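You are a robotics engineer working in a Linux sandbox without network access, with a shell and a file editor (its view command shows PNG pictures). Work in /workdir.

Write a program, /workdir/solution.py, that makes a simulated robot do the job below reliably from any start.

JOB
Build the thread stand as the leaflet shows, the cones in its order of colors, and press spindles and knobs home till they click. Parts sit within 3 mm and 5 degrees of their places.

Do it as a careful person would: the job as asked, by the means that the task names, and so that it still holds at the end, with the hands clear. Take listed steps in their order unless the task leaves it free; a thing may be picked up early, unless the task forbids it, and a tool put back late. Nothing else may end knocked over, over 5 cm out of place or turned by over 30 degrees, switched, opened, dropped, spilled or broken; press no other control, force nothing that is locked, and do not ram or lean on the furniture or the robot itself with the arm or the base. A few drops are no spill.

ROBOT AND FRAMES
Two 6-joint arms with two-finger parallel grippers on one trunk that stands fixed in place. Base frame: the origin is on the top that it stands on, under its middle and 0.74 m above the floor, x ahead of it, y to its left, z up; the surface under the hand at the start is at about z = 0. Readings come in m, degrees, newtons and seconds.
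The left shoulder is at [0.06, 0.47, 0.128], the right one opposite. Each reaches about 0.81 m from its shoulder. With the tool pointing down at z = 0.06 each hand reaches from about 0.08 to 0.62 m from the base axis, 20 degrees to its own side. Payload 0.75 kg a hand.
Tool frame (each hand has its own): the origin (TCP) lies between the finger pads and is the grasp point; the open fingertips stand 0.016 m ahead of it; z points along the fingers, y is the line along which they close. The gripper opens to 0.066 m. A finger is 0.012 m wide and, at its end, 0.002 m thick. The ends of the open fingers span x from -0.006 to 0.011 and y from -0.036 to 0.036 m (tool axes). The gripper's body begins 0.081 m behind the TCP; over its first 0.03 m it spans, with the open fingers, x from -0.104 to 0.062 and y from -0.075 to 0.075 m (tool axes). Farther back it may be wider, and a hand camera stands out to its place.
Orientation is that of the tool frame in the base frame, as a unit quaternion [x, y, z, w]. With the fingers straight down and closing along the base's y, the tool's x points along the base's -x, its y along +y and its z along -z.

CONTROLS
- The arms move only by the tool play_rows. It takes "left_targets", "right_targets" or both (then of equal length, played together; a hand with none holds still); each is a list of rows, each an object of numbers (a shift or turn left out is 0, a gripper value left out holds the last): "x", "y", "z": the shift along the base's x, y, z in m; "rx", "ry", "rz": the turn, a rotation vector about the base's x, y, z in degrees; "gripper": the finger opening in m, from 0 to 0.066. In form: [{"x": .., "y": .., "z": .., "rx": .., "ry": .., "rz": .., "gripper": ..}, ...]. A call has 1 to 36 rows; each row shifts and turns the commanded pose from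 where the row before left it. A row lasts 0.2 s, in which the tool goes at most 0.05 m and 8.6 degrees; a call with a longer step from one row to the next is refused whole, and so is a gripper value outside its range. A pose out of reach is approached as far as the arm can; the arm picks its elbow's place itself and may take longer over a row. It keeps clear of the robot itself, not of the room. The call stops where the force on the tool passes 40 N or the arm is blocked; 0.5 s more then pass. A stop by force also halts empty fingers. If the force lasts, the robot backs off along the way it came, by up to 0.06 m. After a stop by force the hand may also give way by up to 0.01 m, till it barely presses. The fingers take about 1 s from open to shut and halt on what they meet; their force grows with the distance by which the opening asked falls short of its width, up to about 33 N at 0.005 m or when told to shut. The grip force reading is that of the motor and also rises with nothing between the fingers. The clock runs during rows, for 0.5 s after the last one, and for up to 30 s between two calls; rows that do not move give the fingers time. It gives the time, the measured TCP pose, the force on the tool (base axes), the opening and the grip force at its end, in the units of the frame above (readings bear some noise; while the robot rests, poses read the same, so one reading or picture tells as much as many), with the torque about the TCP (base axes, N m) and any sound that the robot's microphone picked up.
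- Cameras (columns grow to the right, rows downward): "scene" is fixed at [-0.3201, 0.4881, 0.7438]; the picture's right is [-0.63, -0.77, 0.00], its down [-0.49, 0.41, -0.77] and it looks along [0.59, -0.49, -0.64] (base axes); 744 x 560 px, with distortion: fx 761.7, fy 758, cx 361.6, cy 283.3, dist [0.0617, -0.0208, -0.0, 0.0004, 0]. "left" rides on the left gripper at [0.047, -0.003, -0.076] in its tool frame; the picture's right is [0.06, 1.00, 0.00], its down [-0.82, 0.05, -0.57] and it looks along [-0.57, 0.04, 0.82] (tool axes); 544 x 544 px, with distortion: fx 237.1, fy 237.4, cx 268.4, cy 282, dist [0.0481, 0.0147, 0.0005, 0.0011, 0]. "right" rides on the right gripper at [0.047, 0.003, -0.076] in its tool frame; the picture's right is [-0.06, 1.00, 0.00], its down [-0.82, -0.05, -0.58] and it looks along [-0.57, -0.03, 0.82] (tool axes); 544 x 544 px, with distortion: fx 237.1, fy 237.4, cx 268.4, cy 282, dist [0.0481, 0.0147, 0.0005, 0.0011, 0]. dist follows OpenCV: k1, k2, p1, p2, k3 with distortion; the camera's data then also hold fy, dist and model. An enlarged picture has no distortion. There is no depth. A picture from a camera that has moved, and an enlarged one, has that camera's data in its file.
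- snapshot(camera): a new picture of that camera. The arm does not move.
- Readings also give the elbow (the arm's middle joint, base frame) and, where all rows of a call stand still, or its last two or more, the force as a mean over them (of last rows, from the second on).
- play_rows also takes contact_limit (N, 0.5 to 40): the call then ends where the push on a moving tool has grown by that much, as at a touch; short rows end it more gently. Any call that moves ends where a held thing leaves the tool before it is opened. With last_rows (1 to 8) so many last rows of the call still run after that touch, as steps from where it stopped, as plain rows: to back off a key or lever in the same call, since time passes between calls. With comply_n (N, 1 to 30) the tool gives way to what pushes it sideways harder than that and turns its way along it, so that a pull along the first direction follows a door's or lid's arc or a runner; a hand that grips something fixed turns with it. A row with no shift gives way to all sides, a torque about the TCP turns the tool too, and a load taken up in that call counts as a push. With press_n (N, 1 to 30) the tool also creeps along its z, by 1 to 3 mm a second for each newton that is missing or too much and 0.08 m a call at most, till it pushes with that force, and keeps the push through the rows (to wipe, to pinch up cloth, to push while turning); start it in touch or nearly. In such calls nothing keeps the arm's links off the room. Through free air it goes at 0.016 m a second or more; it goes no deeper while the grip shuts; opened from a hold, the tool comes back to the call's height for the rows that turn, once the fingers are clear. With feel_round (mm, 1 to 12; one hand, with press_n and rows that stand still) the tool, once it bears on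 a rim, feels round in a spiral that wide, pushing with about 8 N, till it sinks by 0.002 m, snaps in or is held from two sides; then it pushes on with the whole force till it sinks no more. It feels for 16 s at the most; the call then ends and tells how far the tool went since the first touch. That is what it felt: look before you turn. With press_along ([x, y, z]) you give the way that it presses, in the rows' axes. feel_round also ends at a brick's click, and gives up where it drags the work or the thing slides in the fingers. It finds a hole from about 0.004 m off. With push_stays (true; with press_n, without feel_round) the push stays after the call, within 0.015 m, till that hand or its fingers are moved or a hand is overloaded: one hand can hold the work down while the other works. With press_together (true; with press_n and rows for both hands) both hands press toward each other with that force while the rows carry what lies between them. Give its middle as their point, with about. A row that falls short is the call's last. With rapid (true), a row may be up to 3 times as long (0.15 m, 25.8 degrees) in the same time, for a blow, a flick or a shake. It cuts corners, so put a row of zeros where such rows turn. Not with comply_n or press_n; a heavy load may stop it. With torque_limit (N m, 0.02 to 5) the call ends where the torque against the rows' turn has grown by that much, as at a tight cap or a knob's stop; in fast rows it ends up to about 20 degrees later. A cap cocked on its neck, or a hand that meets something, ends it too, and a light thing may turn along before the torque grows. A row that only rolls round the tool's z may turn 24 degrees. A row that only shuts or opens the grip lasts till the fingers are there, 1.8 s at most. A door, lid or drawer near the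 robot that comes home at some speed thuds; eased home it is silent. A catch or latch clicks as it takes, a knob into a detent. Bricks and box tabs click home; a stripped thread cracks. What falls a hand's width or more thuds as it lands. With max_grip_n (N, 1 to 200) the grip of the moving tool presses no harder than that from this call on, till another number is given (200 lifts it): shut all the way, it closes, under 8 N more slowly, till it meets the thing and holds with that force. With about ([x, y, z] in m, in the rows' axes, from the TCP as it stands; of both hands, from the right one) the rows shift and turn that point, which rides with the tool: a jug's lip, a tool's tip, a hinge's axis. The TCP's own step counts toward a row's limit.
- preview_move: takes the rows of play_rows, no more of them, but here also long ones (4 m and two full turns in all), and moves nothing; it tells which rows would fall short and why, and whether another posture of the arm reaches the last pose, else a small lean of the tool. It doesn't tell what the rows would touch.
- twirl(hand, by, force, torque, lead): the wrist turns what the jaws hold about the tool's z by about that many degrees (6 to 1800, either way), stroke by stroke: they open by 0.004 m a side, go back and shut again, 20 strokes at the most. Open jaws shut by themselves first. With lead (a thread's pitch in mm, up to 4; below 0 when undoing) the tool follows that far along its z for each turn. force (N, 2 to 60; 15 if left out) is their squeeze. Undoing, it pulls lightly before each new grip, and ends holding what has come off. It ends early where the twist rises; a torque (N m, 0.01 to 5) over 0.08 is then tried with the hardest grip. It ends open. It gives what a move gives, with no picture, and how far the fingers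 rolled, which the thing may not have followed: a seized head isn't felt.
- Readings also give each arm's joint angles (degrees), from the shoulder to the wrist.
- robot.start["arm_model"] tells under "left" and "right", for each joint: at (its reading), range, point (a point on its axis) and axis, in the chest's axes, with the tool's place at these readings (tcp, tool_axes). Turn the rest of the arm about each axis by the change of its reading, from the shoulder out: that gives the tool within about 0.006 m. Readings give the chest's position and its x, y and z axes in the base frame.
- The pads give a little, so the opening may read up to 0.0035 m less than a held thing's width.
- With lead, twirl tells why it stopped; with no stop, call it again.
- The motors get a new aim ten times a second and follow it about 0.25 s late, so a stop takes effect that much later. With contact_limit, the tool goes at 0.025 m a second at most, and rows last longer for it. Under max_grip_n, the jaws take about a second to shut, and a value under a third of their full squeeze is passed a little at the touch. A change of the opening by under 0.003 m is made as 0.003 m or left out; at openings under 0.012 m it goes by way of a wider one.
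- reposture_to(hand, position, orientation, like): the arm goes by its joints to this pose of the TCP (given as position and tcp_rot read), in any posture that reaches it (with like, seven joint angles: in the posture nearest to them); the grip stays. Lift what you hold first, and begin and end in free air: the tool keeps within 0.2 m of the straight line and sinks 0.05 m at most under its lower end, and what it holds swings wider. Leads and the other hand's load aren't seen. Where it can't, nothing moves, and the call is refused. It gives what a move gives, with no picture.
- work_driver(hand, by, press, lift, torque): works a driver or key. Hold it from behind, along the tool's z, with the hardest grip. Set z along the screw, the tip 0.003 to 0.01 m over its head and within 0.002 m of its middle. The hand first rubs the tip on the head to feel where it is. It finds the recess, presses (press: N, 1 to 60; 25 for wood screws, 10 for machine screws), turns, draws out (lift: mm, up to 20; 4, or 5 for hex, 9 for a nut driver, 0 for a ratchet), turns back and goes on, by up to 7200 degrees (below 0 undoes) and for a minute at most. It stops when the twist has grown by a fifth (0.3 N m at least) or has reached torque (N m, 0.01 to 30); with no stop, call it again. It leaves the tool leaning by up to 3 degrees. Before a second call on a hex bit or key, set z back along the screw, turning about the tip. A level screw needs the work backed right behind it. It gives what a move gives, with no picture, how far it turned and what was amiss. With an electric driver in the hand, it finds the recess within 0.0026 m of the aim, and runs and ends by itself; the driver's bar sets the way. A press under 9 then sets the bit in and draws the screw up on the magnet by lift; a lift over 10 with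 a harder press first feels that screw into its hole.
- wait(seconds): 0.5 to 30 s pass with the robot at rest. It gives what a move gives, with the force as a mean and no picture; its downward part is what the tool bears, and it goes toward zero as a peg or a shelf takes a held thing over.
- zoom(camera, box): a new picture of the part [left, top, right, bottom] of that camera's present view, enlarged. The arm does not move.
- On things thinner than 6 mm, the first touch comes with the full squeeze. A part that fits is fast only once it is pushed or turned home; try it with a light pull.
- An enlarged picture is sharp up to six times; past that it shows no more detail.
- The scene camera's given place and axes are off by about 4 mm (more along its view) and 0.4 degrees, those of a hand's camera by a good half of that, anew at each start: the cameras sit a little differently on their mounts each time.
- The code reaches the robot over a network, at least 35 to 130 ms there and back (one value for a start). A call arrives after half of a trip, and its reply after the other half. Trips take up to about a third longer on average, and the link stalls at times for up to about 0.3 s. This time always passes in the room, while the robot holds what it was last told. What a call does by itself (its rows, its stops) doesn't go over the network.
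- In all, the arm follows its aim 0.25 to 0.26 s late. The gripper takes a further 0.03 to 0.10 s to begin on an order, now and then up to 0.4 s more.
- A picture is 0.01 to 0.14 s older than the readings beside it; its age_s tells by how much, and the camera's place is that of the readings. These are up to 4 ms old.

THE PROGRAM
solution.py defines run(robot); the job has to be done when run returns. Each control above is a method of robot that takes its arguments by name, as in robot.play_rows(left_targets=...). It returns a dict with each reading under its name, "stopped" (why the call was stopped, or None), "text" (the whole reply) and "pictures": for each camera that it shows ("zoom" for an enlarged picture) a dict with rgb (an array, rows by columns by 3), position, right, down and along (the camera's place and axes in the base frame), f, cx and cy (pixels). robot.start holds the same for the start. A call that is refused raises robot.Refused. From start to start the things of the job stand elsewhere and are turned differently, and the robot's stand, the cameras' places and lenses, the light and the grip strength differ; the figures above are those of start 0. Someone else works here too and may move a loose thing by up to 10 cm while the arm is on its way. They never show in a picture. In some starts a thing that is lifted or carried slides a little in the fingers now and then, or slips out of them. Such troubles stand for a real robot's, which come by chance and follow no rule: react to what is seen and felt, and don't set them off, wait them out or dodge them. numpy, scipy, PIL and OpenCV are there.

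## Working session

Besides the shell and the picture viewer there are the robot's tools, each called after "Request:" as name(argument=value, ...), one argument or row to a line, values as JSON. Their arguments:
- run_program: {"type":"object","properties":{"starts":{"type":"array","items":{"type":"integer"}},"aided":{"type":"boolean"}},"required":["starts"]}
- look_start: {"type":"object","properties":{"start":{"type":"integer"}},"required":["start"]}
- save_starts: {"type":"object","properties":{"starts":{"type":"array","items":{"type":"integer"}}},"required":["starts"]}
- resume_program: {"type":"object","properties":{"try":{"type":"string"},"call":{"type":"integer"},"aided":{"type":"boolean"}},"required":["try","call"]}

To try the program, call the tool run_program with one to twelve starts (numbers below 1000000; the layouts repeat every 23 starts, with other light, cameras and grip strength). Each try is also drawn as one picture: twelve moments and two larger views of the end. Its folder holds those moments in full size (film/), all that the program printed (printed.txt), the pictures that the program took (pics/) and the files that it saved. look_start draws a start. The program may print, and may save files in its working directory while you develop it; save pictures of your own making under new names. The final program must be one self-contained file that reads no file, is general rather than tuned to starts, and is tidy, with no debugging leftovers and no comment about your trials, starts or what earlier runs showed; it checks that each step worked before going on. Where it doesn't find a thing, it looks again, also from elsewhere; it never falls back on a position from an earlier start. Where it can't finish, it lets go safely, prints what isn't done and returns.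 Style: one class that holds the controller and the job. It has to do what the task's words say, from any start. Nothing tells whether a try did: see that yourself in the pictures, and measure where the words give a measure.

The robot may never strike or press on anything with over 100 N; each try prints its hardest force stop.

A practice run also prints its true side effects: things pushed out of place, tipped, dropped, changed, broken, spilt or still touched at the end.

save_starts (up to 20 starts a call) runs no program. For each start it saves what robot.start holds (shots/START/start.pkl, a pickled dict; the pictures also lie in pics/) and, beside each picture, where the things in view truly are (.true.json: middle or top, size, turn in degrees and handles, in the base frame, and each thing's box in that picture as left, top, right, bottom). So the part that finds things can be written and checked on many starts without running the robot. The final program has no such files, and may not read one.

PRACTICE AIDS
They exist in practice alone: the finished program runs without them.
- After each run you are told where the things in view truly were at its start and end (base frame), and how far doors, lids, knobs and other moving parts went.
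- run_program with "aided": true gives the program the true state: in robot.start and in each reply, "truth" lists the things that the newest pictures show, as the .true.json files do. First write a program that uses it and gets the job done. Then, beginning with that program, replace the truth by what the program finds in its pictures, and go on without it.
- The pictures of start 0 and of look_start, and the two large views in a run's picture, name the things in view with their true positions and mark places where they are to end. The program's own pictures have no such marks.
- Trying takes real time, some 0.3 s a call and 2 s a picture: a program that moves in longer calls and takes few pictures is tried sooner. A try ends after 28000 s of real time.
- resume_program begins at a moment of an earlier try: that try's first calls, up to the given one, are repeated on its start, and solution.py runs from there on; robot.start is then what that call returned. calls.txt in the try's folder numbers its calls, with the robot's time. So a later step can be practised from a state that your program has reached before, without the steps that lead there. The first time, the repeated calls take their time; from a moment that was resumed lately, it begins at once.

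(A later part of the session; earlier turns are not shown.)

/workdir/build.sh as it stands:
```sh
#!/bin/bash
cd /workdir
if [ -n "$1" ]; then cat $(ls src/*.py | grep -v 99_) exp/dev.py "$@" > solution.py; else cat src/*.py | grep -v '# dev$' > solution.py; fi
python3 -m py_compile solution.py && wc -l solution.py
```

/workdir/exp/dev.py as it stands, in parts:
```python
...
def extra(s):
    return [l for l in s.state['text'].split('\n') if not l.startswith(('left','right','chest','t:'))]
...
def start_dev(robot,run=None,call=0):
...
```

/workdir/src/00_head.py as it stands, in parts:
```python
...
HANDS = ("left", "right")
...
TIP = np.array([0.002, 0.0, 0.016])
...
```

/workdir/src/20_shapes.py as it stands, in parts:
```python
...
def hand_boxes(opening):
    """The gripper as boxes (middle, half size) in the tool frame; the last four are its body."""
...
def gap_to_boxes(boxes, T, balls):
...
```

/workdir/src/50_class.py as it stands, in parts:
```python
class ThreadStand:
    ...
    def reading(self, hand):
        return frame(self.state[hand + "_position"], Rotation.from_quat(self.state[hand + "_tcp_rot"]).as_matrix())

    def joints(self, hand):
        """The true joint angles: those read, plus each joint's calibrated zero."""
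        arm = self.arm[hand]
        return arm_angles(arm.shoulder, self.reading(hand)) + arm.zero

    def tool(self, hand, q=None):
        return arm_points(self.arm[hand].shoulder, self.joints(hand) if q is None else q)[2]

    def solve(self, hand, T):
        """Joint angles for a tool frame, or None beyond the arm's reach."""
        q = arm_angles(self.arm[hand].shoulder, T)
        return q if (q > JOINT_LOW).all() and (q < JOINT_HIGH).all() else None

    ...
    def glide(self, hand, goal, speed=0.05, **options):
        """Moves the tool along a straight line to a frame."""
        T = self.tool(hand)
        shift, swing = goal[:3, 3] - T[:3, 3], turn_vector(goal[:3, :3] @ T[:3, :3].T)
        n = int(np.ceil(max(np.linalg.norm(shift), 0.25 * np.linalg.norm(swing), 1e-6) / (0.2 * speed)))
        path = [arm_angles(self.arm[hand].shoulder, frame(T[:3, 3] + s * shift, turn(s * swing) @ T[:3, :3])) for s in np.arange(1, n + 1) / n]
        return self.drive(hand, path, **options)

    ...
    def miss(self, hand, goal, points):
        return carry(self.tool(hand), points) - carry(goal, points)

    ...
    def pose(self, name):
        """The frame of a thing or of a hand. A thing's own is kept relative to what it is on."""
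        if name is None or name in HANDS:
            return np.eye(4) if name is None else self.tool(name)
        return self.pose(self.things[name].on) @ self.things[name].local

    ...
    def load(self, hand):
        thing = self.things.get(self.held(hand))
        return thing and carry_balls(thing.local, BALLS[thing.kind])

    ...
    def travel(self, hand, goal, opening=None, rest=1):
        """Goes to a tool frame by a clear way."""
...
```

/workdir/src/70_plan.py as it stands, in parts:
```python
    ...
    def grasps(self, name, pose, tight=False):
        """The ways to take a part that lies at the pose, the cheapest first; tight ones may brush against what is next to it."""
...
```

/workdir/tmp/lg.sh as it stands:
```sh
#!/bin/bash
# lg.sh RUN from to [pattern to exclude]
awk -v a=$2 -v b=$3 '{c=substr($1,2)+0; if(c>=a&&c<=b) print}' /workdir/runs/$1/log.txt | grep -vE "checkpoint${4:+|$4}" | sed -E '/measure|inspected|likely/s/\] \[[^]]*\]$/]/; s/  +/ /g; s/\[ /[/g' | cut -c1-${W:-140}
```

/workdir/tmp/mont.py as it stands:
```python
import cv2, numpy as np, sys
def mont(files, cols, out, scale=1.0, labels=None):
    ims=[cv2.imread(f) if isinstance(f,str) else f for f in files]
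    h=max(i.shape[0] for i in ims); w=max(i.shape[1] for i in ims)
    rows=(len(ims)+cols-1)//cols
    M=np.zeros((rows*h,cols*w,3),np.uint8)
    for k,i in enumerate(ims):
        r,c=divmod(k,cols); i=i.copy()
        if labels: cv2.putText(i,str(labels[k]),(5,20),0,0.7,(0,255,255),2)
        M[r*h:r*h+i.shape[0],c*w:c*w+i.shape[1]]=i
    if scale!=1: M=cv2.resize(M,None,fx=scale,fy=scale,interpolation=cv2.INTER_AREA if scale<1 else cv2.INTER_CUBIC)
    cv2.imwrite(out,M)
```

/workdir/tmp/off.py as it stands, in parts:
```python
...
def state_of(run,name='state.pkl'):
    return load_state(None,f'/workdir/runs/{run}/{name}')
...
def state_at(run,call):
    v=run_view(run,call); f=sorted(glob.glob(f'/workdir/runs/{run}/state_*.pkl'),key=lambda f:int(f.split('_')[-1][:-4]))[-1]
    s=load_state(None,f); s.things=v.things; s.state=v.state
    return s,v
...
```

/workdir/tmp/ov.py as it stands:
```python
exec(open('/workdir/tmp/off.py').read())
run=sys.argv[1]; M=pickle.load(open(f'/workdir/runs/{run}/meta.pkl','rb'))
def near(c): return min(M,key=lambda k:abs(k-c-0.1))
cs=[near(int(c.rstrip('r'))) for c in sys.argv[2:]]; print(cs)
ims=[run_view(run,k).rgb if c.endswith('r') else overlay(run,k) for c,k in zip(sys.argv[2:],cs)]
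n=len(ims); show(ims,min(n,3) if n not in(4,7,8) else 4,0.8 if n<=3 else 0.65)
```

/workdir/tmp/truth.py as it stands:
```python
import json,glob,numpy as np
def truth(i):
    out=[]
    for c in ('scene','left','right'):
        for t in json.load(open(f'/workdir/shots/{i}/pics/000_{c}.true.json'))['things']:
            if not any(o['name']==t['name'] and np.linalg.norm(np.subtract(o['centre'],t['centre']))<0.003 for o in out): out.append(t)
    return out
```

Request:
run_program(
  starts=[69,70,71,72,73,74],
)

```text
start 69: the program ran to its end; ended at 1604 s after 874 calls; force stops 0; side effects: ts post0 on the floor; picture: runs/053_start69/film.png
truly, at the start (base frame, m): thread stand base middle [0.269, 0.007, 0.011], turned -92.0 degrees; felt pad middle [0.379, -0.1, 0.005], turned 95.0 degrees; embroidery cone middle [0.373, 0.015, 0.035], turned 2.0 degrees; felt pad middle [0.424, -0.404, 0.005], turned -24.0 degrees; embroidery cone middle [0.104, 0.11, 0.035], turned 20.0 degrees; felt pad middle [0.418, -0.273, 0.005], turned 145.0 degrees; embroidery cone middle [0.393, -0.185, 0.035], turned -100.0 degrees; felt pad middle [0.02, -0.132, 0.005], turned 139.0 degrees; embroidery cone middle [0.255, -0.258, 0.035], turned 167.0 degrees; thread guide bar middle [0.449, 0.023, 0.017], turned -87.0 degrees; guide post middle [0.281, 0.314, 0.091], turned -117.0 degrees; guide post middle [0.241, 0.233, 0.091], turned -117.0 degrees; spindle middle [0.242, 0.334, 0.053], turned -117.0 degrees; spindle middle [0.222, 0.293, 0.053], turned -117.0 degrees; spindle middle [0.202, 0.253, 0.053], turned -117.0 degrees; spindle middle [0.261, 0.274, 0.053], turned -117.0 degrees
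truly, at the end (base frame, m): thread stand base middle [0.269, 0.007, 0.011], turned -92.0 degrees; felt pad middle [0.274, -0.024, 0.026], turned 50.0 degrees; embroidery cone middle [0.278, 0.1, 0.066], turned 58.0 degrees; felt pad middle [0.278, 0.099, 0.026], turned -34.0 degrees; embroidery cone middle [0.275, 0.036, 0.067], turned -119.0 degrees; felt pad middle [0.276, 0.038, 0.026], turned -10.0 degrees; embroidery cone middle [0.275, -0.024, 0.066], turned -72.0 degrees; thread guide bar middle [0.449, 0.023, 0.017], turned -87.0 degrees; guide post middle [-0.27, -0.071, -0.734], turned 50.0 degrees; guide post middle [0.242, 0.234, 0.091], turned -117.0 degrees; spindle middle [0.276, 0.038, 0.054], turned -158.0 degrees; spindle middle [0.274, -0.024, 0.054], turned -163.0 degrees; spindle middle [0.278, 0.1, 0.054], turned -91.0 degrees; post knob middle [0.499, -0.273, 0.01], turned -18.0 degrees; parts block middle [0.242, 0.285, 0.012], turned -117.0 degrees
[135 280s] TROUBLE cut spindle 2; [349 677s] TROUBLE cut pad 4; [425 805s] TROUBLE cut pad 1; [448 846s] GONE pad 2 [ 378.15 -107.42   -0.24]; [614 1092s] TROUBLE cut red cone; [668 1180s] left hand did not get there (stopped in row 10; [741 1322s] TROUBLE cut post 1; [746 1334s] GONE knob 1 [165.34  -2.7   -0.3 ]
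long search ['post 1'] calls 874 cpu 303

start 70: the program ran to its end; ended at 1930 s after 1122 calls; force stops 0; side effects: none; picture: runs/053_start70/film.png
truly, at the start (base frame, m): thread stand base middle [0.262, -0.024, 0.011], turned -87.0 degrees; felt pad middle [0.4, -0.06, 0.005], turned 110.0 degrees; embroidery cone middle [0.328, -0.312, 0.035], turned 16.0 degrees; embroidery cone middle [0.309, 0.249, 0.035], turned -86.0 degrees; felt pad middle [0.445, -0.171, 0.005], turned -73.0 degrees; embroidery cone middle [0.141, -0.249, 0.035], turned -74.0 degrees; felt pad middle [0.425, -0.431, 0.005], turned 124.0 degrees; embroidery cone middle [0.122, 0.136, 0.035], turned -126.0 degrees; thread guide bar middle [0.473, 0.059, 0.017], turned -86.0 degrees; guide post middle [0.227, 0.373, 0.091], turned -85.0 degrees; guide post middle [0.235, 0.283, 0.091], turned -85.0 degrees; spindle middle [0.183, 0.369, 0.053], turned -85.0 degrees; spindle middle [0.187, 0.324, 0.053], turned -85.0 degrees; spindle middle [0.191, 0.28, 0.053], turned -85.0 degrees; spindle middle [0.231, 0.328, 0.053], turned -85.0 degrees; post knob middle [0.125, -0.169, 0.01], turned 94.0 degrees
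truly, at the end (base frame, m): thread stand base middle [0.262, -0.024, 0.011], turned -87.0 degrees; felt pad middle [0.263, 0.069, 0.026], turned 105.0 degrees; embroidery cone middle [0.263, 0.069, 0.066], turned 47.0 degrees; felt pad middle [0.273, -0.117, 0.026], turned -99.0 degrees; embroidery cone middle [0.267, 0.008, 0.066], turned -138.0 degrees; felt pad middle [0.267, 0.007, 0.026], turned 173.0 degrees; embroidery cone middle [0.27, -0.054, 0.066], turned 172.0 degrees; felt pad middle [0.27, -0.056, 0.026], turned -166.0 degrees; embroidery cone middle [0.274, -0.117, 0.066], turned -154.0 degrees; thread guide bar middle [0.473, 0.059, 0.017], turned -86.0 degrees; guide post middle [0.227, 0.373, 0.091], turned -85.0 degrees; guide post middle [0.208, -0.314, 0.006], turned 72.0 degrees; spindle middle [0.27, -0.055, 0.054], turned -141.0 degrees; spindle middle [0.266, 0.007, 0.054], turned -143.0 degrees; spindle middle [0.273, -0.117, 0.054], turned 130.0 degrees; spindle middle [0.263, 0.069, 0.054], turned -34.0 degrees
[89 196s] TROUBLE cut spindle 3; [167 341s] TROUBLE cut spindle 1; [242 463s] spindle 1 did not go in; [385 675s] TROUBLE cut pad 3; [494 832s] TROUBLE cut pad 4; [596 973s] TROUBLE cut blue cone; [638 1050s] fingers missed the blue cone; [668 1103s] fingers missed the blue cone; [699 1156s] fingers missed the blue cone; [729 1210s] fingers missed the blue cone
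long search ['post 2'] calls 1122 cpu 358

start 71: the program ran to its end; ended at 734 s after 392 calls; force stops 1, the hardest at 44 N; side effects: none; picture: runs/053_start71/film.png
truly, at the start (base frame, m): thread stand base middle [0.296, -0.018, 0.011], turned -89.0 degrees; felt pad middle [0.382, -0.292, 0.005], turned 57.0 degrees; embroidery cone middle [0.507, -0.227, 0.035], turned 78.0 degrees; felt pad middle [0.082, -0.218, 0.005], turned 67.0 degrees; embroidery cone middle [0.123, 0.105, 0.035], turned -98.0 degrees; embroidery cone middle [0.387, 0.191, 0.035], turned 109.0 degrees; felt pad middle [0.27, -0.433, 0.005], turned -153.0 degrees; embroidery cone middle [0.396, 0.303, 0.035], turned 81.0 degrees; thread guide bar middle [0.466, -0.022, 0.017], turned -92.0 degrees; guide post middle [0.319, 0.344, 0.091], turned -116.0 degrees; guide post middle [0.279, 0.263, 0.091], turned -116.0 degrees; spindle middle [0.279, 0.363, 0.053], turned -116.0 degrees; spindle middle [0.259, 0.323, 0.053], turned -116.0 degrees; spindle middle [0.239, 0.283, 0.053], turned -116.0 degrees; spindle middle [0.299, 0.303, 0.053], turned -116.0 degrees; post knob middle [0.399, -0.174, 0.01], turned 162.0 degrees
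truly, at the end (base frame, m): thread stand base middle [0.296, -0.018, 0.011], turned -89.0 degrees; felt pad middle [0.382, -0.292, 0.005], turned 57.0 degrees; embroidery cone middle [0.507, -0.227, 0.035], turned 78.0 degrees; felt pad middle [0.082, -0.218, 0.005], turned 67.0 degrees; embroidery cone middle [0.123, 0.105, 0.035], turned -98.0 degrees; embroidery cone middle [0.387, 0.191, 0.035], turned 109.0 degrees; felt pad middle [0.27, -0.433, 0.005], turned -153.0 degrees; embroidery cone middle [0.396, 0.303, 0.035], turned 81.0 degrees; thread guide bar middle [0.466, -0.022, 0.017], turned -92.0 degrees; guide post middle [0.319, 0.343, 0.091], turned -117.0 degrees; guide post middle [0.278, 0.263, 0.091], turned -117.0 degrees; spindle middle [0.304, -0.111, 0.055], turned -123.0 degrees; spindle middle [0.302, 0.013, 0.055], turned -160.0 degrees; spindle middle [0.302, -0.049, 0.055], turned 172.0 degrees; spindle middle [0.055, 0.361, 0.006], turned 90.0 degrees; post knob middle [0.399, -0.174, 0.01], turned 162.0 degrees
[199 366s] TROUBLE cut spindle 1; [245 452s] STOPPED stopped in row 3 (left hand): the force on the tool; [245 452s] left hand met something (stopped in row 3 (left; [257 471s] fingers missed the spindle 1
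long search ['spindle 1'] calls 392 cpu 161

start 72: the program ran to its end; ended at 1166 s after 747 calls; force stops 0; side effects: none; picture: runs/053_start72/film.png
truly, at the start (base frame, m): thread stand base middle [0.224, -0.05, 0.011], turned -90.0 degrees; embroidery cone middle [0.238, 0.196, 0.035], turned -63.0 degrees; felt pad middle [0.313, -0.292, 0.005], turned 52.0 degrees; embroidery cone middle [0.287, 0.268, 0.035], turned 165.0 degrees; felt pad middle [0.45, -0.412, 0.005], turned 57.0 degrees; embroidery cone middle [0.336, -0.103, 0.035], turned 165.0 degrees; felt pad middle [0.445, -0.325, 0.005], turned 121.0 degrees; embroidery cone middle [0.032, -0.091, 0.035], turned -20.0 degrees; thread guide bar middle [0.408, -0.001, 0.017], turned -97.0 degrees; guide post middle [0.127, 0.312, 0.091], turned -71.0 degrees; guide post middle [0.156, 0.227, 0.091], turned -71.0 degrees; spindle middle [0.085, 0.298, 0.053], turned -71.0 degrees; spindle middle [0.1, 0.255, 0.053], turned -71.0 degrees; spindle middle [0.114, 0.213, 0.053], turned -71.0 degrees; spindle middle [0.141, 0.269, 0.053], turned -71.0 degrees; post knob middle [0.141, -0.053, 0.01], turned -74.0 degrees
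truly, at the end (base frame, m): thread stand base middle [0.224, -0.05, 0.011], turned -90.0 degrees; felt pad middle [0.23, -0.144, 0.026], turned 42.0 degrees; embroidery cone middle [0.23, 0.043, 0.066], turned -68.0 degrees; felt pad middle [0.23, 0.043, 0.026], turned -45.0 degrees; embroidery cone middle [0.23, -0.019, 0.066], turned 135.0 degrees; felt pad middle [0.23, -0.019, 0.026], turned 171.0 degrees; embroidery cone middle [0.23, -0.08, 0.066], turned -177.0 degrees; felt pad middle [0.23, -0.081, 0.026], turned 167.0 degrees; embroidery cone middle [0.23, -0.142, 0.066], turned -40.0 degrees; thread guide bar middle [0.23, -0.05, 0.161], turned -90.0 degrees; guide post middle [0.23, 0.098, 0.092], turned -72.0 degrees; guide post middle [0.23, -0.198, 0.092], turned -4.0 degrees; spindle middle [0.23, -0.081, 0.054], turned -126.0 degrees; spindle middle [0.23, -0.019, 0.054], turned 103.0 degrees; spindle middle [0.23, -0.143, 0.054], turned 159.0 degrees; spindle middle [0.23, 0.043, 0.054], turned -95.0 degrees
[555 871s] TROUBLE cut post 2
finished calls 747 cpu 115

start 73: the program ran to its end; ended at 438 s after 223 calls; force stops 0; side effects: ts spindle0 on the floor; picture: runs/053_start73/film.png
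truly, at the start (base frame, m): thread stand base middle [0.218, -0.045, 0.011], turned -91.0 degrees; felt pad middle [0.347, -0.198, 0.005], turned -61.0 degrees; embroidery cone middle [0.578, -0.285, 0.035], turned 26.0 degrees; felt pad middle [0.1, -0.337, 0.005], turned 117.0 degrees; embroidery cone middle [0.381, 0.09, 0.035], turned -100.0 degrees; felt pad middle [0.261, -0.271, 0.005], turned 56.0 degrees; embroidery cone middle [0.458, -0.337, 0.035], turned -175.0 degrees; felt pad middle [0.28, -0.359, 0.005], turned -99.0 degrees; embroidery cone middle [0.338, 0.19, 0.035], turned -140.0 degrees; thread guide bar middle [0.462, 0.023, 0.017], turned -97.0 degrees; guide post middle [0.25, 0.288, 0.091], turned -92.0 degrees; guide post middle [0.247, 0.198, 0.091], turned -92.0 degrees; spindle middle [0.206, 0.289, 0.053], turned -92.0 degrees; spindle middle [0.204, 0.244, 0.053], turned -92.0 degrees; spindle middle [0.203, 0.199, 0.053], turned -92.0 degrees; spindle middle [0.248, 0.243, 0.053], turned -92.0 degrees
truly, at the end (base frame, m): thread stand base middle [0.218, -0.045, 0.011], turned -91.0 degrees; felt pad middle [0.347, -0.198, 0.005], turned -61.0 degrees; embroidery cone middle [0.578, -0.285, 0.035], turned 26.0 degrees; felt pad middle [0.1, -0.337, 0.005], turned 117.0 degrees; embroidery cone middle [0.381, 0.09, 0.035], turned -100.0 degrees; felt pad middle [0.261, -0.271, 0.005], turned 56.0 degrees; embroidery cone middle [0.458, -0.337, 0.035], turned -175.0 degrees; felt pad middle [0.28, -0.359, 0.005], turned -99.0 degrees; embroidery cone middle [0.338, 0.19, 0.035], turned -140.0 degrees; thread guide bar middle [0.462, 0.023, 0.017], turned -97.0 degrees; guide post middle [0.25, 0.288, 0.091], turned -92.0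 degrees; guide post middle [0.247, 0.198, 0.091], turned -92.0 degrees; spindle middle [-0.19, 0.235, -0.734], turned 142.0 degrees; spindle middle [0.205, 0.244, 0.053], turned -92.0 degrees; spindle middle [0.203, 0.199, 0.053], turned -92.0 degrees; spindle middle [0.249, 0.243, 0.053], turned -92.0 degrees
[86 192s] TROUBLE cut spindle 4
long search ['spindle 4'] calls 223 cpu 125

start 74: the program ran to its end; ended at 986 s after 559 calls; force stops 0; side effects: none; picture: runs/053_start74/film.png
truly, at the start (base frame, m): thread stand base middle [0.131, 0.048, 0.011], turned 81.0 degrees; felt pad middle [0.476, -0.26, 0.005], turned 148.0 degrees; embroidery cone middle [0.331, -0.104, 0.035], turned -105.0 degrees; felt pad middle [0.457, -0.121, 0.005], turned 127.0 degrees; embroidery cone middle [0.357, 0.12, 0.035], turned 33.0 degrees; felt pad middle [0.33, -0.02, 0.005], turned 99.0 degrees; embroidery cone middle [0.313, 0.217, 0.035], turned -75.0 degrees; felt pad middle [0.29, -0.324, 0.005], turned 25.0 degrees; embroidery cone middle [0.305, -0.211, 0.035], turned -7.0 degrees; thread guide bar middle [0.475, 0.029, 0.017], turned -92.0 degrees; guide post middle [0.247, 0.394, 0.091], turned -68.0 degrees; guide post middle [0.281, 0.31, 0.091], turned -68.0 degrees; spindle middle [0.206, 0.377, 0.053], turned -68.0 degrees; spindle middle [0.223, 0.335, 0.053], turned -68.0 degrees; spindle middle [0.24, 0.294, 0.053], turned -68.0 degrees; spindle middle [0.264, 0.352, 0.053], turned -68.0 degrees
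truly, at the end (base frame, m): 
[87 192s] TROUBLE cut spindle 2; [223 425s] spindle 2 did not go in; [423 733s] TROUBLE cut pad 1; [506 884s] GONE pad 1 [252.08 -44.01  15.18]; [525 921s] GONE pad 1 [252.94 -43.92  15.2 ]; [549 965s] GONE pad 1 [252.25 -43.91  15.24]
long search ['pad 1'] calls 559 cpu 167
```

```bash
cd /workdir; for r in runs/03[6-9]* runs/04* runs/05[0-2]*; do [ -f $r/log.txt ] && ! grep -q INJECT $r/log.txt && awk -v r=$r '/ pick /{p=$0} /TROUBLE.*(did not get there|not seen in the fingers)/{split(p,a," "); print r, a[1],a[2],a[4],a[5],"|",$1,$2,substr($0,index($0,"TROUBLE")+8,60)}' $r/log.txt; done | cut -c6-150; echo; for r in runs/03[6-9]* runs/04* runs/05[0-2]*; do [ -f $r/log.txt ] && ! grep -q INJECT $r/log.txt && grep -q "checkpoint calibrated" $r/log.txt && echo $r; done | wc -l
```

```text
037_start25 [392 615s] blue cone | [406 634s] the left hand did not get there (stopped in row 7 (left hand
037_start26 [476 713s] blue cone | [485 728s] the right hand did not get there (stopped in row 16 (right h
037_start28 [321 521s] pad 4 | [337 542s] the pad 4 is not seen in the fingers
043_start35 [566 919s] bar left | [580 939s] the left hand did not get there (stopped in row 8 (left hand
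043_start35 [591 961s] bar left | [604 983s] the bar is not seen in the fingers
045_start47 [414 649s] red cone | [425 670s] the left hand did not get there (stopped in row 9 (left hand
045_start66 [316 531s] pad 3 | [329 551s] the pad 3 is not seen in the fingers
045_start68 [387 621s] pad 3 | [402 643s] the pad 3 is not seen in the fingers
052_start53 [451 733s] blue cone | [464 753s] the right hand did not get there (stopped in row 9 (right ha
052_start53 [545 885s] yellow cone | [555 903s] the left hand did not get there (stopped in row 8 (left hand
052_start55 [646 1027s] bar left | [656 1042s] the bar is not seen in the fingers
052_start58 [309 508s] pad 1 | [322 528s] the pad 1 is not seen in the fingers
052_start65 [230 400s] pad 2 | [246 436s] the pad 2 is not seen in the fingers

44
```

```bash
cd /workdir && W=150 tmp/lg.sh 053_start74 423 560 "likely" | head -60
```

```text
[423 733s] INJECT pad 1 [209.5 -1.37 126.49]
[423 733s] TROUBLE cut pad 1
[425 734s] hold pad 1 unseen
[430 750s] inspected pad 1 1 0.1 [253.63 -44.77 9.18]
[431 750s] inspected pad 1 1 0.38 [255.52 -42.65 21. ]
[432 750s] inspected pad 1 1 0.11 [456.35 -58.98 28.21]
[433 750s] inspected pad 1 1 0.53 [84.55 6.2 42.09]
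[437 763s] inspected pad 1 2 0.15 [79.01 2.69 22.57]
[441 774s] inspected pad 1 1 0.12 [251.22 -42.71 7.94]
[442 774s] inspected pad 1 1 0.36 [253.87 -42.03 23.43]
[443 774s] inspected pad 1 1 0.16 [458.59 -47.11 20.96]
[444 774s] inspected pad 1 1 0.17 [455.14 -82.07 21.57]
[448 785s] inspected pad 1 1 0.0 [241.78 -46.15 3.93]
[449 785s] inspected pad 1 1 0.3 [252.79 -44.4 18.06]
[450 785s] inspected pad 1 1 0.52 [85.96 -120.18 26.9 ]
[451 785s] inspected pad 1 1 0.41 [444.33 -7.77 19.19]
[454 791s] inspected pad 1 2 0.12 [90.39 -122.44 20.58]
[458 801s] inspected pad 1 1 0.05 [250.43 -40.69 4.45]
[459 801s] inspected pad 1 1 0.37 [246.72 -27.45 40.73]
[460 801s] inspected pad 1 1 0.25 [225.19 270.98 21.99]
[461 801s] inspected pad 1 1 0.29 [447.79 7.27 18.67]
[465 811s] inspected pad 1 1 0.17 [251.73 -47.81 5.83]
[466 811s] inspected pad 1 1 0.13 [246.95 -48.89 27.45]
[467 811s] inspected pad 1 1 0.33 [156.87 -103.89 44.91]
[468 811s] inspected pad 1 1 0.38 [450.48 -12.26 32.18]
[472 821s] inspected pad 1 1 0.27 [259.35 -49.43 7.46]
[473 821s] inspected pad 1 1 0.18 [254.6 -36.97 26.28]
[474 821s] inspected pad 1 1 0.12 [456.07 -100.06 24.04]
[475 821s] inspected pad 1 1 0.16 [463.39 17.4 20.72]
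[478 827s] inspected pad 1 1 0.12 [245.86 -45.02 5.85]
[479 827s] inspected pad 1 1 0.42 [250.78 -41.57 25. ]
[480 827s] inspected pad 1 1 0.55 [444.33 -2.95 17.34]
[481 827s] inspected pad 1 1 0.43 [68.37 -77.49 21.9 ]
[485 839s] inspected pad 1 2 0.28 [460.47 -3.94 19.04]
[489 850s] inspected pad 1 1 0.11 [463.73 46.5 24.02]
[490 850s] inspected pad 1 1 0.15 [465.16 153.61 28.62]
[491 850s] inspected pad 1 1 0.14 [462.1 79.01 21.31]
[495 862s] inspected pad 1 1 0.0 [92.18 -371.09 2.87]
[496 862s] inspected pad 1 1 0.45 [252.67 -43.31 21.66]
[497 862s] inspected pad 1 1 0.37 [69.73 -51.14 44.06]
[498 862s] inspected pad 1 1 0.26 [67.06 -87.23 23.87]
[502 874s] inspected pad 1 2 0.6 [256.08 -42.38 19.77]
[506 884s] inspected pad 1 3 0.62 [255.74 -43.05 18.44]
[506 884s] GONE pad 1 [252.08 -44.01 15.18]
[509 889s] inspected pad 1 1 0.18 [250.66 -43.56 8.31]
[510 889s] inspected pad 1 1 0.35 [254.36 -43.79 15.04]
[511 889s] inspected pad 1 1 0.15 [273.04 -71.84 80.88]
[512 889s] inspected pad 1 1 0.0 [255.84 -81.14 23.39]
[516 900s] inspected pad 1 1 0.37 [253.59 -48.34 9.13]
[517 900s] inspected pad 1 1 0.71 [256.26 -43.31 18.36]
[521 910s] inspected pad 1 2 0.76 [256.06 -43.39 18.12]
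[525 921s] inspected pad 1 3 0.72 [256.35 -43.08 18.76]
[525 921s] GONE pad 1 [252.94 -43.92 15.2 ]
[531 934s] inspected pad 1 1 0.06 [245.48 -56.31 4.21]
[532 934s] inspected pad 1 1 0.21 [248.86 -53.26 27.42]
[533 934s] inspected pad 1 1 0.09 [256.69 -19.33 14.4 ]
[534 934s] inspected pad 1 1 0.14 [234.37 -79.28 59.75]
[538 943s] inspected pad 1 1 0.0 [95. 375. 5.]
[539 943s] inspected pad 1 1 0.42 [253.55 -41.07 20.44]
[540 943s] inspected pad 1 1 0.1 [269.75 -76.01 21.8 ]
```

```bash
cd /workdir && W=150 tmp/lg.sh 053_start71 199 300 "likely" | head -50
```

```text
[199 366s] INJECT spindle 1 [318.51 139.22 120.36]
[199 366s] TROUBLE cut spindle 1
[204 371s] inspected spindle 1 1 0.71 [304.31 162.53 24.77]
[207 378s] inspected spindle 1 2 0.68 [304.6 164.62 23.27]
[211 389s] inspected spindle 1 3 0.73 [304.57 164.53 22.86]
[211 389s] pick spindle 1 left lean 90 cost 18.8 stop [2. 210. 6.] [1. 0. 0.] gape 0.024 [0. 0. 40.]
[214 411s] measure spindle 1 0.69 62 [0.02 -0.39 -1.08] [-4.06 -53.52]
[217 414s] measure spindle 1 0.76 63 [0.31 0.21 -0.02] [-4.07 -53.54]
[222 419s] at grasp [0.49 -0.84 0.17]
[223 420s] width 10.6 32.6
[225 423s] hold spindle 1 0.82 42 moved [-0.25 -1.37 0.22] [0.02 1.09 0.07] w 10.6
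[225 423s] set down spindle 1 [2. 210. 6.] [1. 0. 0.]
[228 429s] hold spindle 1 0.65 33 moved [-0.37 0.21 -0.62] [0.01 -0.08 0.77] w 10.6
[230 433s] down at [2. 210.45 9.88]
[233 436s] measure spindle 1 0.32 23 [0.01 -1.25 -0.14] [57.29 0.46]
[233 436s] pick spindle 1 left lean 52 cost 5.9 gape 0.024 [0. 0. 40.]
[235 441s] measure spindle 1 0.22 31 [-1.92 0.17 -0.12] [57.29 0.57]
[238 443s] measure spindle 1 0.28 34 [1.02 -0.24 0.06] [57.29 0.56]
[245 452s] STOPPED stopped in row 3 (left hand): the force on the tool passed its limit a
[245 452s] TROUBLE the left hand met something (stopped in row 3 (left hand): the force on the tool passed its limit at 44 N (the readings are from af
[245 452s] pick spindle 1 left lean 52 cost 5.8 gape 0.024 [0. 0. 40.]
[247 460s] measure spindle 1 0.22 30 [0.32 -3.37 -0.29] [-57.25 2.4 ]
[250 463s] measure spindle 1 0.26 31 [-0.87 0.06 0.02] [-57.25 2.4 ]
[254 467s] at grasp [-0.3 -0.04 -0.65]
[255 468s] width 0.0 25.7
[257 471s] TROUBLE the fingers missed the spindle 1
[260 479s] inspected spindle 1 1 0.41 [223.85 307.71 38.29]
[261 479s] inspected spindle 1 1 0.33 [-62.5 398.73 47.44]
[262 479s] inspected spindle 1 1 0.17 [212.61 314.35 42.04]
[265 487s] inspected spindle 1 1 0.28 [229.61 88.08 53.39]
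[266 487s] inspected spindle 1 1 0.39 [205.19 249.72 66.26]
[267 487s] inspected spindle 1 1 0.13 [223.36 72.66 45.77]
[270 494s] inspected spindle 1 1 0.4 [238.28 157.92 66.54]
[271 494s] inspected spindle 1 1 0.38 [206.2 268.99 59.67]
[272 494s] inspected spindle 1 1 0.65 [259.48 243.97 68.68]
[275 503s] inspected spindle 1 2 0.33 [260.33 243.86 66.96]
[278 511s] inspected spindle 1 3 0.35 [268.81 250.36 74.83]
[281 519s] inspected spindle 1 1 0.36 [237.87 120.67 48.57]
[282 519s] inspected spindle 1 1 0.07 [237.76 235.67 55.53]
[283 519s] inspected spindle 1 1 0.38 [233.57 63.8 48.2 ]
[286 526s] inspected spindle 1 1 0.64 [216.97 274.44 48.57]
[287 526s] inspected spindle 1 1 0.42 [303.69 308.38 94.19]
[288 526s] inspected spindle 1 1 0.43 [254.26 350.78 36.77]
[291 535s] inspected spindle 1 2 0.4 [217.03 274.39 49.26]
[294 541s] inspected spindle 1 3 0.29 [217.06 274.36 49.65]
[297 548s] inspected spindle 1 1 0.08 [246.26 242.91 56.42]
[298 548s] inspected spindle 1 1 0.38 [289. 143.31 74.38]
[299 548s] inspected spindle 1 1 0.38 [253.45 115.37 47.95]
```

```bash
cd /workdir && W=150 tmp/lg.sh 053_start70 596 830 "likely|inspected.* 1 0\.[0-4]" | head -90
```

```text
[596 973s] INJECT blue cone [202.59 -134.75 121.8 ]
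[596 973s] TROUBLE cut blue cone
[617 1006s] inspected blue cone 1 0.61 [151.12 -299.67 18.65]
[620 1014s] inspected blue cone 2 0.73 [151.31 -299.7 18.23]
[623 1022s] inspected blue cone 3 0.71 [151.26 -299.82 18.03]
[623 1022s] pick blue cone right lean 55 cost 9.9 stop [390. -170. 0.] [0. 0. 1.] gape 0.056 [0. 0. 40.]
[625 1035s] measure blue cone 0.78 164 [1.28 -0.49 -0.04] [38.58 -42.08]
[628 1037s] measure blue cone 0.64 132 [-0.33 0.09 0.32] [38.55 -42.1 ]
[635 1045s] at grasp [8.55 -11.33 16.43]
[636 1046s] width 29.5 32.9
[638 1050s] TROUBLE the fingers missed the blue cone
[646 1057s] inspected blue cone 1 0.65 [150.55 -301.29 18.42]
[649 1064s] inspected blue cone 2 0.75 [150.84 -301.01 18.54]
[652 1070s] inspected blue cone 3 0.77 [150.92 -300.94 18.39]
[652 1070s] pick blue cone right lean 55 cost 9.9 stop [420. -270. 0.] [0. 0. 1.] gape 0.056 [0. 0. 40.]
[655 1088s] measure blue cone 0.82 172 [0.77 -0.11 -0.24] [37.96 -42.65]
[658 1090s] measure blue cone 0.69 142 [-0.13 0.06 -0.26] [37.93 -42.67]
[665 1098s] at grasp [8.28 -13.23 17.08]
[666 1100s] width 29.1 33.0
[668 1103s] TROUBLE the fingers missed the blue cone
[676 1110s] inspected blue cone 1 0.63 [148.64 -301.58 18.27]
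[680 1118s] inspected blue cone 2 0.75 [149.12 -301.24 18.25]
[683 1124s] inspected blue cone 3 0.76 [149.14 -301.18 18.29]
[683 1124s] pick blue cone right lean 55 cost 10.3 stop [420. -360. 0.] [0. 0. 1.] gape 0.056 [0. 0. 40.]
[686 1141s] measure blue cone 0.79 165 [0.82 -0.34 -0.13] [36.28 -44.08]
[689 1144s] measure blue cone 0.66 135 [0.06 -0.03 -0.07] [36.26 -44.09]
[696 1152s] at grasp [8.69 -11.9 17.52]
[697 1153s] width 28.9 32.7
[699 1156s] TROUBLE the fingers missed the blue cone
[707 1163s] inspected blue cone 1 0.63 [148.55 -301.29 18.33]
[710 1171s] inspected blue cone 2 0.76 [149.09 -301. 18.07]
[713 1177s] inspected blue cone 3 0.77 [149.17 -301.02 18.11]
[713 1177s] pick blue cone right lean 55 cost 11.0 stop [420. -270. 0.] [0. 0. 1.] gape 0.056 [0. 0. 40.]
[716 1195s] measure blue cone 0.79 166 [0.81 -0.32 0.19] [35.41 -44.78]
[719 1197s] measure blue cone 0.64 131 [-0.01 -0.03 -0.28] [35.4 -44.79]
[726 1205s] at grasp [9.88 -12.49 17.46]
[727 1206s] width 28.9 33.2
[729 1210s] TROUBLE the fingers missed the blue cone
[737 1217s] inspected blue cone 1 0.61 [148.24 -302. 18.45]
[740 1224s] inspected blue cone 2 0.73 [148.92 -301.54 18.38]
[743 1230s] inspected blue cone 3 0.74 [149.05 -301.38 18.34]
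[743 1230s] pick blue cone right lean 55 cost 10.3 gape 0.056 [0. 0. 40.]
[746 1244s] measure blue cone 0.86 181 [0.73 -0.35 -0.35] [35.18 -44.97]
[749 1246s] measure blue cone 0.75 154 [0.1 0.18 -0.06] [35.12 -45. ]
[757 1255s] at grasp [10.99 -12.99 19.29]
[758 1256s] width 0.0 24.1
[760 1260s] TROUBLE the fingers missed the blue cone
[768 1267s] inspected blue cone 1 0.66 [144.92 -298.04 18.26]
[771 1275s] inspected blue cone 2 0.76 [145.12 -297.79 18.51]
[774 1281s] inspected blue cone 3 0.77 [145.2 -297.69 18.17]
[774 1281s] pick blue cone right lean 55 cost 11.4 gape 0.056 [0. 0. 40.]
[777 1298s] measure blue cone 0.79 166 [0.96 -0.24 -0.06] [37.62 -42.95]
[780 1301s] measure blue cone 0.67 139 [0.19 -0.03 -0.15] [37.57 -42.98]
[787 1308s] at grasp [10.91 -10.53 17.62]
[788 1310s] width 28.5 33.0
[790 1313s] TROUBLE the fingers missed the blue cone
[798 1320s] inspected blue cone 1 0.63 [146.49 -296.16 18.54]
[801 1328s] inspected blue cone 2 0.75 [146.94 -295.93 18.17]
[804 1334s] inspected blue cone 3 0.76 [146.95 -295.97 18.17]
[804 1334s] pick blue cone right lean 55 cost 10.6 gape 0.056 [0. 0. 40.]
[807 1350s] measure blue cone 0.79 166 [0.96 -0.46 -0.08] [38.25 -42.39]
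[810 1353s] measure blue cone 0.63 129 [-0.24 -0.04 -0.19] [38.22 -42.41]
[817 1360s] at grasp [10.04 -11.39 18.12]
[818 1362s] width 28.299999999999997 32.9
[820 1365s] TROUBLE the fingers missed the blue cone
[828 1372s] inspected blue cone 1 0.65 [145.95 -296.25 18.29]
```

```bash
cd /workdir && sed -n '626,637p' runs/053_start70/calls.txt | cut -c1-220; cat > tmp/a.py <<'E'
exec(open('/workdir/tmp/off.py').read())
s,v=state_at('053_start70',628)
print(v.state['text'][:900])
print(np.degrees(s.joints('right')), s.tool('right'))
import glob
for c in (638,):
    s=state_of('053_start70',f'state_{c}.pkl'); print(s.state['text'][:700]); print(np.degrees(s.joints('right')))
E
python3 tmp/a.py; W=150 tmp/lg.sh 053_start70 830 1010 "likely|inspected|measure" | head -30
```

```text
626 1035.0 s zoom
627 1037.2 s play_rows
628 1037.3 s zoom
629 1037.5 s zoom
630 1038.7 s play_rows
631 1040.3 s play_rows
632 1041.7 s play_rows
633 1042.9 s play_rows
634 1044.1 s play_rows
635 1045.2 s play_rows
636 1046.5 s play_rows
637 1047.6 s play_rows
t: 1037.2
left_position: [0.254, 0.5158, 0.2718]
left_tcp_rot: [-0.115, 0.992, -0.052, -0.006]
left_ft_force: [1.4, 0.2, 0.3]
left_mean force: [0.73, -0.48, 0.11]
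left_moment: [-0.03, 0.02, 0.07]
left_grip_width: 0.0657
left_finger_force: 0.1
left_joint angles: [-18.9, -28.4, 0.0, 108.8, 5.7, 101.6, -4.8]
left_elbow: [-0.0252, 0.4411, 0.4199]
right_position: [0.1727, -0.3298, 0.0553]
right_tcp_rot: [0.338, 0.878, 0.135, -0.311]
right_ft_force: [2.0, -0.2, 3.8]
right_mean force: [1.69, -0.71, 3.57]
right_moment: [-0.08, 0.14, 0.02]
right_grip_width: 0.056
right_finger_force: 0.1
right_joint angles: [14.0, -9.1, 0.0, 147.7, 35.6, 69.1, 34.7]
right_elbow: [0.0709, -0.4669, 0.434]
right joints allow a turn about the tool's z of: [140.0, -210.0]
chest position: [-0.0001, -0.0, 0.1281]
chest axes: [[1.0, 0.0, 0.0], [0.0, 1.0, 0.0], [0.0, 0.0, 1.0]]
[ 13.55  -9.51 147.98  37.41  68.27  38.57] [[-0.52  0.74 -0.43  0.18]
 [ 0.57  0.67  0.48 -0.33]
 [ 0.64  0.   -0.77  0.06]
 [ 0.    0.    0.    1.  ]]
t: 1049.6
left_position: [0.2539, 0.5158, 0.2718]
left_tcp_rot: [-0.115, 0.992, -0.052, -0.006]
left_ft_force: [1.1, -0.2, 0.3]
left_moment: [-0.03, 0.02, 0.06]
left_grip_width: 0.0657
left_finger_force: 0.0
left_joint angles: [-18.9, -28.4, 0.0, 108.8, 5.7, 101.6, -4.8]
left_elbow: [-0.026, 0.4409, 0.4201]
right_position: [0.1864, -0.3423, 0.078]
right_tcp_rot: [0.325, 0.885, 0.131, -0.306]
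right_ft_force: [-0.9, 1.3, -5.3]
right_moment: [0.08, -0.15, -0.01]
right_grip_width: 0.0555
right_finger_force: 0.1
right_joint angles: [10.8, -11.6, 0.0, 143.5, 31.7, 75.7, 35.3]
right_elbow: [0.058, -0.4698, 0.434]
right joints allow a turn about the tool's z of: [140.0, -210.0]
chest position: [-0.0
[ 10.35 -11.87 143.78  33.48  74.84  39.22]
[834 1385s] pick blue cone right lean 55 cost 10.2 gape 0.056 [0. 0. 40.]
[848 1414s] at grasp [9.91 -10.15 17.97]
[849 1415s] width 29.3 33.3
[851 1419s] TROUBLE the fingers missed the blue cone
[865 1439s] pick blue cone right lean 55 cost 10.9 gape 0.056 [0. 0. 40.]
[876 1460s] at grasp [0.86 -0.15 0.46]
[877 1462s] width 36.1 32.8
[879 1464s] hold blue cone 0.58 74 moved [0.62 -1.19 0.73] [-0.23 1.51 0.04] w 36.1
[879 1464s] mate blue cone 3 cost 4.0 0
[883 1473s] hold blue cone 0.66 84 moved [0.28 -0.08 -0.31] [-0.12 0.07 0.16] w 36.1
[893 1483s] hold blue cone 0.65 82 moved [0.02 0.02 0.01] [-0.01 0.02 0.01] w 36.1
[893 1483s] try [0. -0.4 2.5] [-0. 0.8 -1.3] [0.2 -0.1 -6.4] lag [-0.]
[894 1487s] lowered [0.54 0.54 -0.25] F[-0.9 -0.4 4.3] w36.1 stop=None
[897 1490s] pick red cone left lean 0 cost 0.7 gape 0.056 [0. 0. 40.]
[903 1504s] at grasp [-0.39 -0.01 0.43]
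[904 1505s] width 35.6 32.9
[906 1508s] hold red cone 0.93 158 moved [-0.14 -0.6 0.1 ] [0.04 0.1 0. ] w 35.6
[906 1508s] mate red cone 2 cost 0.7 0
[909 1514s] hold red cone 0.92 156 moved [-0. -0. 0.02] [-0.01 0. -0. ] w 35.6
[926 1533s] hold red cone 0.92 157 moved [-0.02 0.04 0.03] [0. -0.04 0. ] w 35.6
[928 1534s] hold red cone 0.9 153 moved [0.01 -0.01 -0. ] [-0. 0.01 -0. ] w 35.6
[928 1534s] try [0.2 0.2 1.4] [-0.2 1. 0.4] [-0.4 0.2 -3.5] [-1. 1.1 -6.5] lag [-0.]
[929 1537s] lowered [0.41 0.43 0.23] F[2.4 -2.4 2. ] w35.6 stop=None
[932 1540s] pick yellow cone right lean 20 cost 1.4 gape 0.056 [0. 0. 40.]
[941 1555s] at grasp [-0.68 -0.3 -0.89]
[942 1556s] width 34.8 32.8
[944 1559s] hold yellow cone 0.83 145 moved [0.19 0.52 0.17] [0.01 -0.16 -0. ] w 34.8
[944 1559s] mate yellow cone 1 cost 0.7 0
[947 1565s] hold yellow cone 0.77 134 moved [0.02 -0. -0.01] [0.02 -0.01 -0.01] w 34.8
[970 1591s] hold yellow cone 0.81 141 moved [0.04 0.06 -0. ] [-0.01 -0.07 0. ] w 34.8
```

```bash
cd /workdir && cat exp/j1.py; cat > exp/j2.py <<'E'
def run(robot):
    s=start_dev(robot,'053_start70',623)
    name='blue cone'; hand='right'
    gs=s.grasps(name,s.pose(name))
    for g in gs[:6]:
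        print(g.hand, round(g.cost,1), np.degrees(s.solve(g.hand,g.tool)))
    g=gs[0]
    s.travel(hand,g.watch,opening=g.gape,rest=3)
    T=s.reading(hand); d=(g.tool[:3,3]-s.tool(hand)[:3,3])/10
    out=robot.preview_move(right_targets=[dict(x=d[0],y=d[1],z=d[2])]*10)
    print(out['text'][:900])
    s.glide(hand,g.tool,0.04,rest=2); print(extra(s), s.miss(hand,g.tool,TIP)*1e3, np.degrees(s.joints(hand)))
E
./build.sh exp/j2.py
```

```text
def run(robot):
    s=start_dev(robot,'045_start68',636)
    finish_dev(s,s.build)
2044 solution.py
```

Request:
resume_program(
  try="053_start70",
  call=623,
)

```text
start 70: the program ran to its end; ended at 1032 s after 3 calls; force stops 0; side effects: none; picture: runs/054_start70/film.png
truly, at the start (base frame, m): thread stand base middle [0.262, -0.024, 0.011], turned -87.0 degrees; felt pad middle [0.4, -0.06, 0.005], turned 110.0 degrees; embroidery cone middle [0.328, -0.312, 0.035], turned 16.0 degrees; embroidery cone middle [0.309, 0.249, 0.035], turned -86.0 degrees; felt pad middle [0.445, -0.171, 0.005], turned -73.0 degrees; embroidery cone middle [0.141, -0.249, 0.035], turned -74.0 degrees; felt pad middle [0.425, -0.431, 0.005], turned 124.0 degrees; embroidery cone middle [0.122, 0.136, 0.035], turned -126.0 degrees; thread guide bar middle [0.473, 0.059, 0.017], turned -86.0 degrees; guide post middle [0.227, 0.373, 0.091], turned -85.0 degrees; guide post middle [0.235, 0.283, 0.091], turned -85.0 degrees; spindle middle [0.183, 0.369, 0.053], turned -85.0 degrees; spindle middle [0.187, 0.324, 0.053], turned -85.0 degrees; spindle middle [0.191, 0.28, 0.053], turned -85.0 degrees; spindle middle [0.231, 0.328, 0.053], turned -85.0 degrees; post knob middle [0.125, -0.169, 0.01], turned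 94.0 degrees
truly, at the end (base frame, m): thread stand base middle [0.262, -0.024, 0.011], turned -87.0 degrees; felt pad middle [0.263, 0.069, 0.026], turned 105.0 degrees; embroidery cone middle [0.328, -0.312, 0.035], turned 16.0 degrees; felt pad middle [0.273, -0.117, 0.026], turned -99.0 degrees; embroidery cone middle [0.309, 0.249, 0.035], turned -86.0 degrees; felt pad middle [0.267, 0.007, 0.026], turned 173.0 degrees; embroidery cone middle [0.151, -0.303, 0.018], turned 28.0 degrees; felt pad middle [0.27, -0.056, 0.026], turned -166.0 degrees; embroidery cone middle [0.272, -0.117, 0.066], turned -154.0 degrees; thread guide bar middle [0.473, 0.059, 0.017], turned -86.0 degrees; guide post middle [0.227, 0.373, 0.091], turned -85.0 degrees; guide post middle [0.235, 0.283, 0.091], turned -85.0 degrees; spindle middle [0.27, -0.055, 0.054], turned -141.0 degrees; spindle middle [0.266, 0.007, 0.054], turned -143.0 degrees; spindle middle [0.273, -0.117, 0.054], turned 130.0 degrees; spindle middle [0.263, 0.069, 0.054], turned -34.0 degrees
right 5.5 [ 21.3   -4.17 152.44  44.83  57.84  35.14]
right 6.9 [ 61.51 -15.9  149.56  -0.35  46.26 109.11]
right 7.1 [ 34.65 -13.38 152.8   33.29  49.2   57.99]
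right 7.8 [ 89.76   5.97 137.88 -27.94  70.22 154.91]
right hand would fall short: row 9, 10 (row 9: the arm would meet the robot's body; short by 0.011 m and 0.0 degrees; no clear posture reaches the last pose from here; it does with the tool turned by [-9.0, 8.0, 10.0] degrees about the base axes)
[] [ 11.03 -12.78  19.84] [ 16.7   -7.73 150.05  39.92  64.17  37.88]
```

```bash
cd /workdir && cat > tmp/a.py <<'E'
exec(open('/workdir/tmp/off.py').read())
s=state_of('053_start70','state_623.pkl'); hand='right'; sh=s.arm[hand].shoulder
def gaps(s,hand,q,w):
    T=s.tool(hand,q); sh=s.arm[hand].shoulder; b=hand_boxes(w)
    return np.array([gap_to_boxes(b,T,np.array([[sh[0],sh[1],z,0.07]])) for z in (0.03,0.08,0.128,0.18)])*1e3
print(gaps(s,hand,np.radians([16.7,-7.73,150.05,39.92,64.17,37.88]),0.056), gaps(s,hand,np.radians([21.3,-4.17,152.44,44.83,57.84,35.14]),0.056))
out=[]
for f in glob.glob('/workdir/runs/05[23]*/meta.pkl')+glob.glob('/workdir/runs/04[0-5]*/meta.pkl'):
    M=pickle.load(open(f,'rb'))
    for c,m in M.items():
        if m['camera'] in HANDS and 'read_joints' in m:
            T=m['tool']; sh=s.arm[m['camera']].shoulder
            if np.linalg.norm(T[:3,3]-sh)<0.3:
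                g=min(gap_to_boxes(hand_boxes(0.05),T,np.array([[sh[0],sh[1],z,0.07]])) for z in (0.03,0.08,0.128,0.18))
                out.append((round(g*1e3,1),f.split('/')[-2],c,np.degrees(m['read_joints']).round(0).tolist()))
seen=set()
for o in sorted(out):
    if o[1] not in seen and len(seen)<8: seen.add(o[1]); print(o)
E
python3 tmp/a.py
```

```text
[52.21 37.42 34.88 42.66] [41.84 35.25 36.23 52.24]
(-9.0, '041_start27', 640, [-54.0, -60.0, 130.0, -1.0, 110.0, 8.0])
(-8.6, '053_start72', 562, [-73.0, -58.0, 130.0, 0.0, 107.0, -14.0])
(-3.7, '041_start25', 608, [-40.0, -45.0, 145.0, 2.0, 79.0, 2.0])
(-3.3, '053_start71', 311, [-91.0, -59.0, 124.0, 2.0, 113.0, -72.0])
(-1.1, '052_start55', 75, [-24.0, -57.0, 125.0, 4.0, 109.0, 38.0])
(0.9, '045_start67', 104, [-17.0, -53.0, 151.0, -10.0, 63.0, 29.0])
(1.5, '052_start61', 107, [-74.0, -40.0, 144.0, 11.0, 75.0, -88.0])
(1.5, '052_start63', 128, [-66.0, -48.0, 147.0, 9.0, 74.0, -46.0])
```

```bash
cd /workdir && python3 tmp/ov.py 053_start71 233 235 238 247 250 256r 2>&1 | tail -2; python3 tmp/ov.py 053_start71 233 235 238 247 250 && sed -n '239,246p' runs/053_start71/calls.txt
```

```text
[233, 235, 238, 247, 250, 259]
[233, 235, 238, 247, 250]
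239 443.6 s zoom
240 444.8 s play_rows
241 446.6 s play_rows
242 447.8 s play_rows
243 449.1 s play_rows
244 450.3 s play_rows
245 451.7 s play_rows
246 459.9 s play_rows
```

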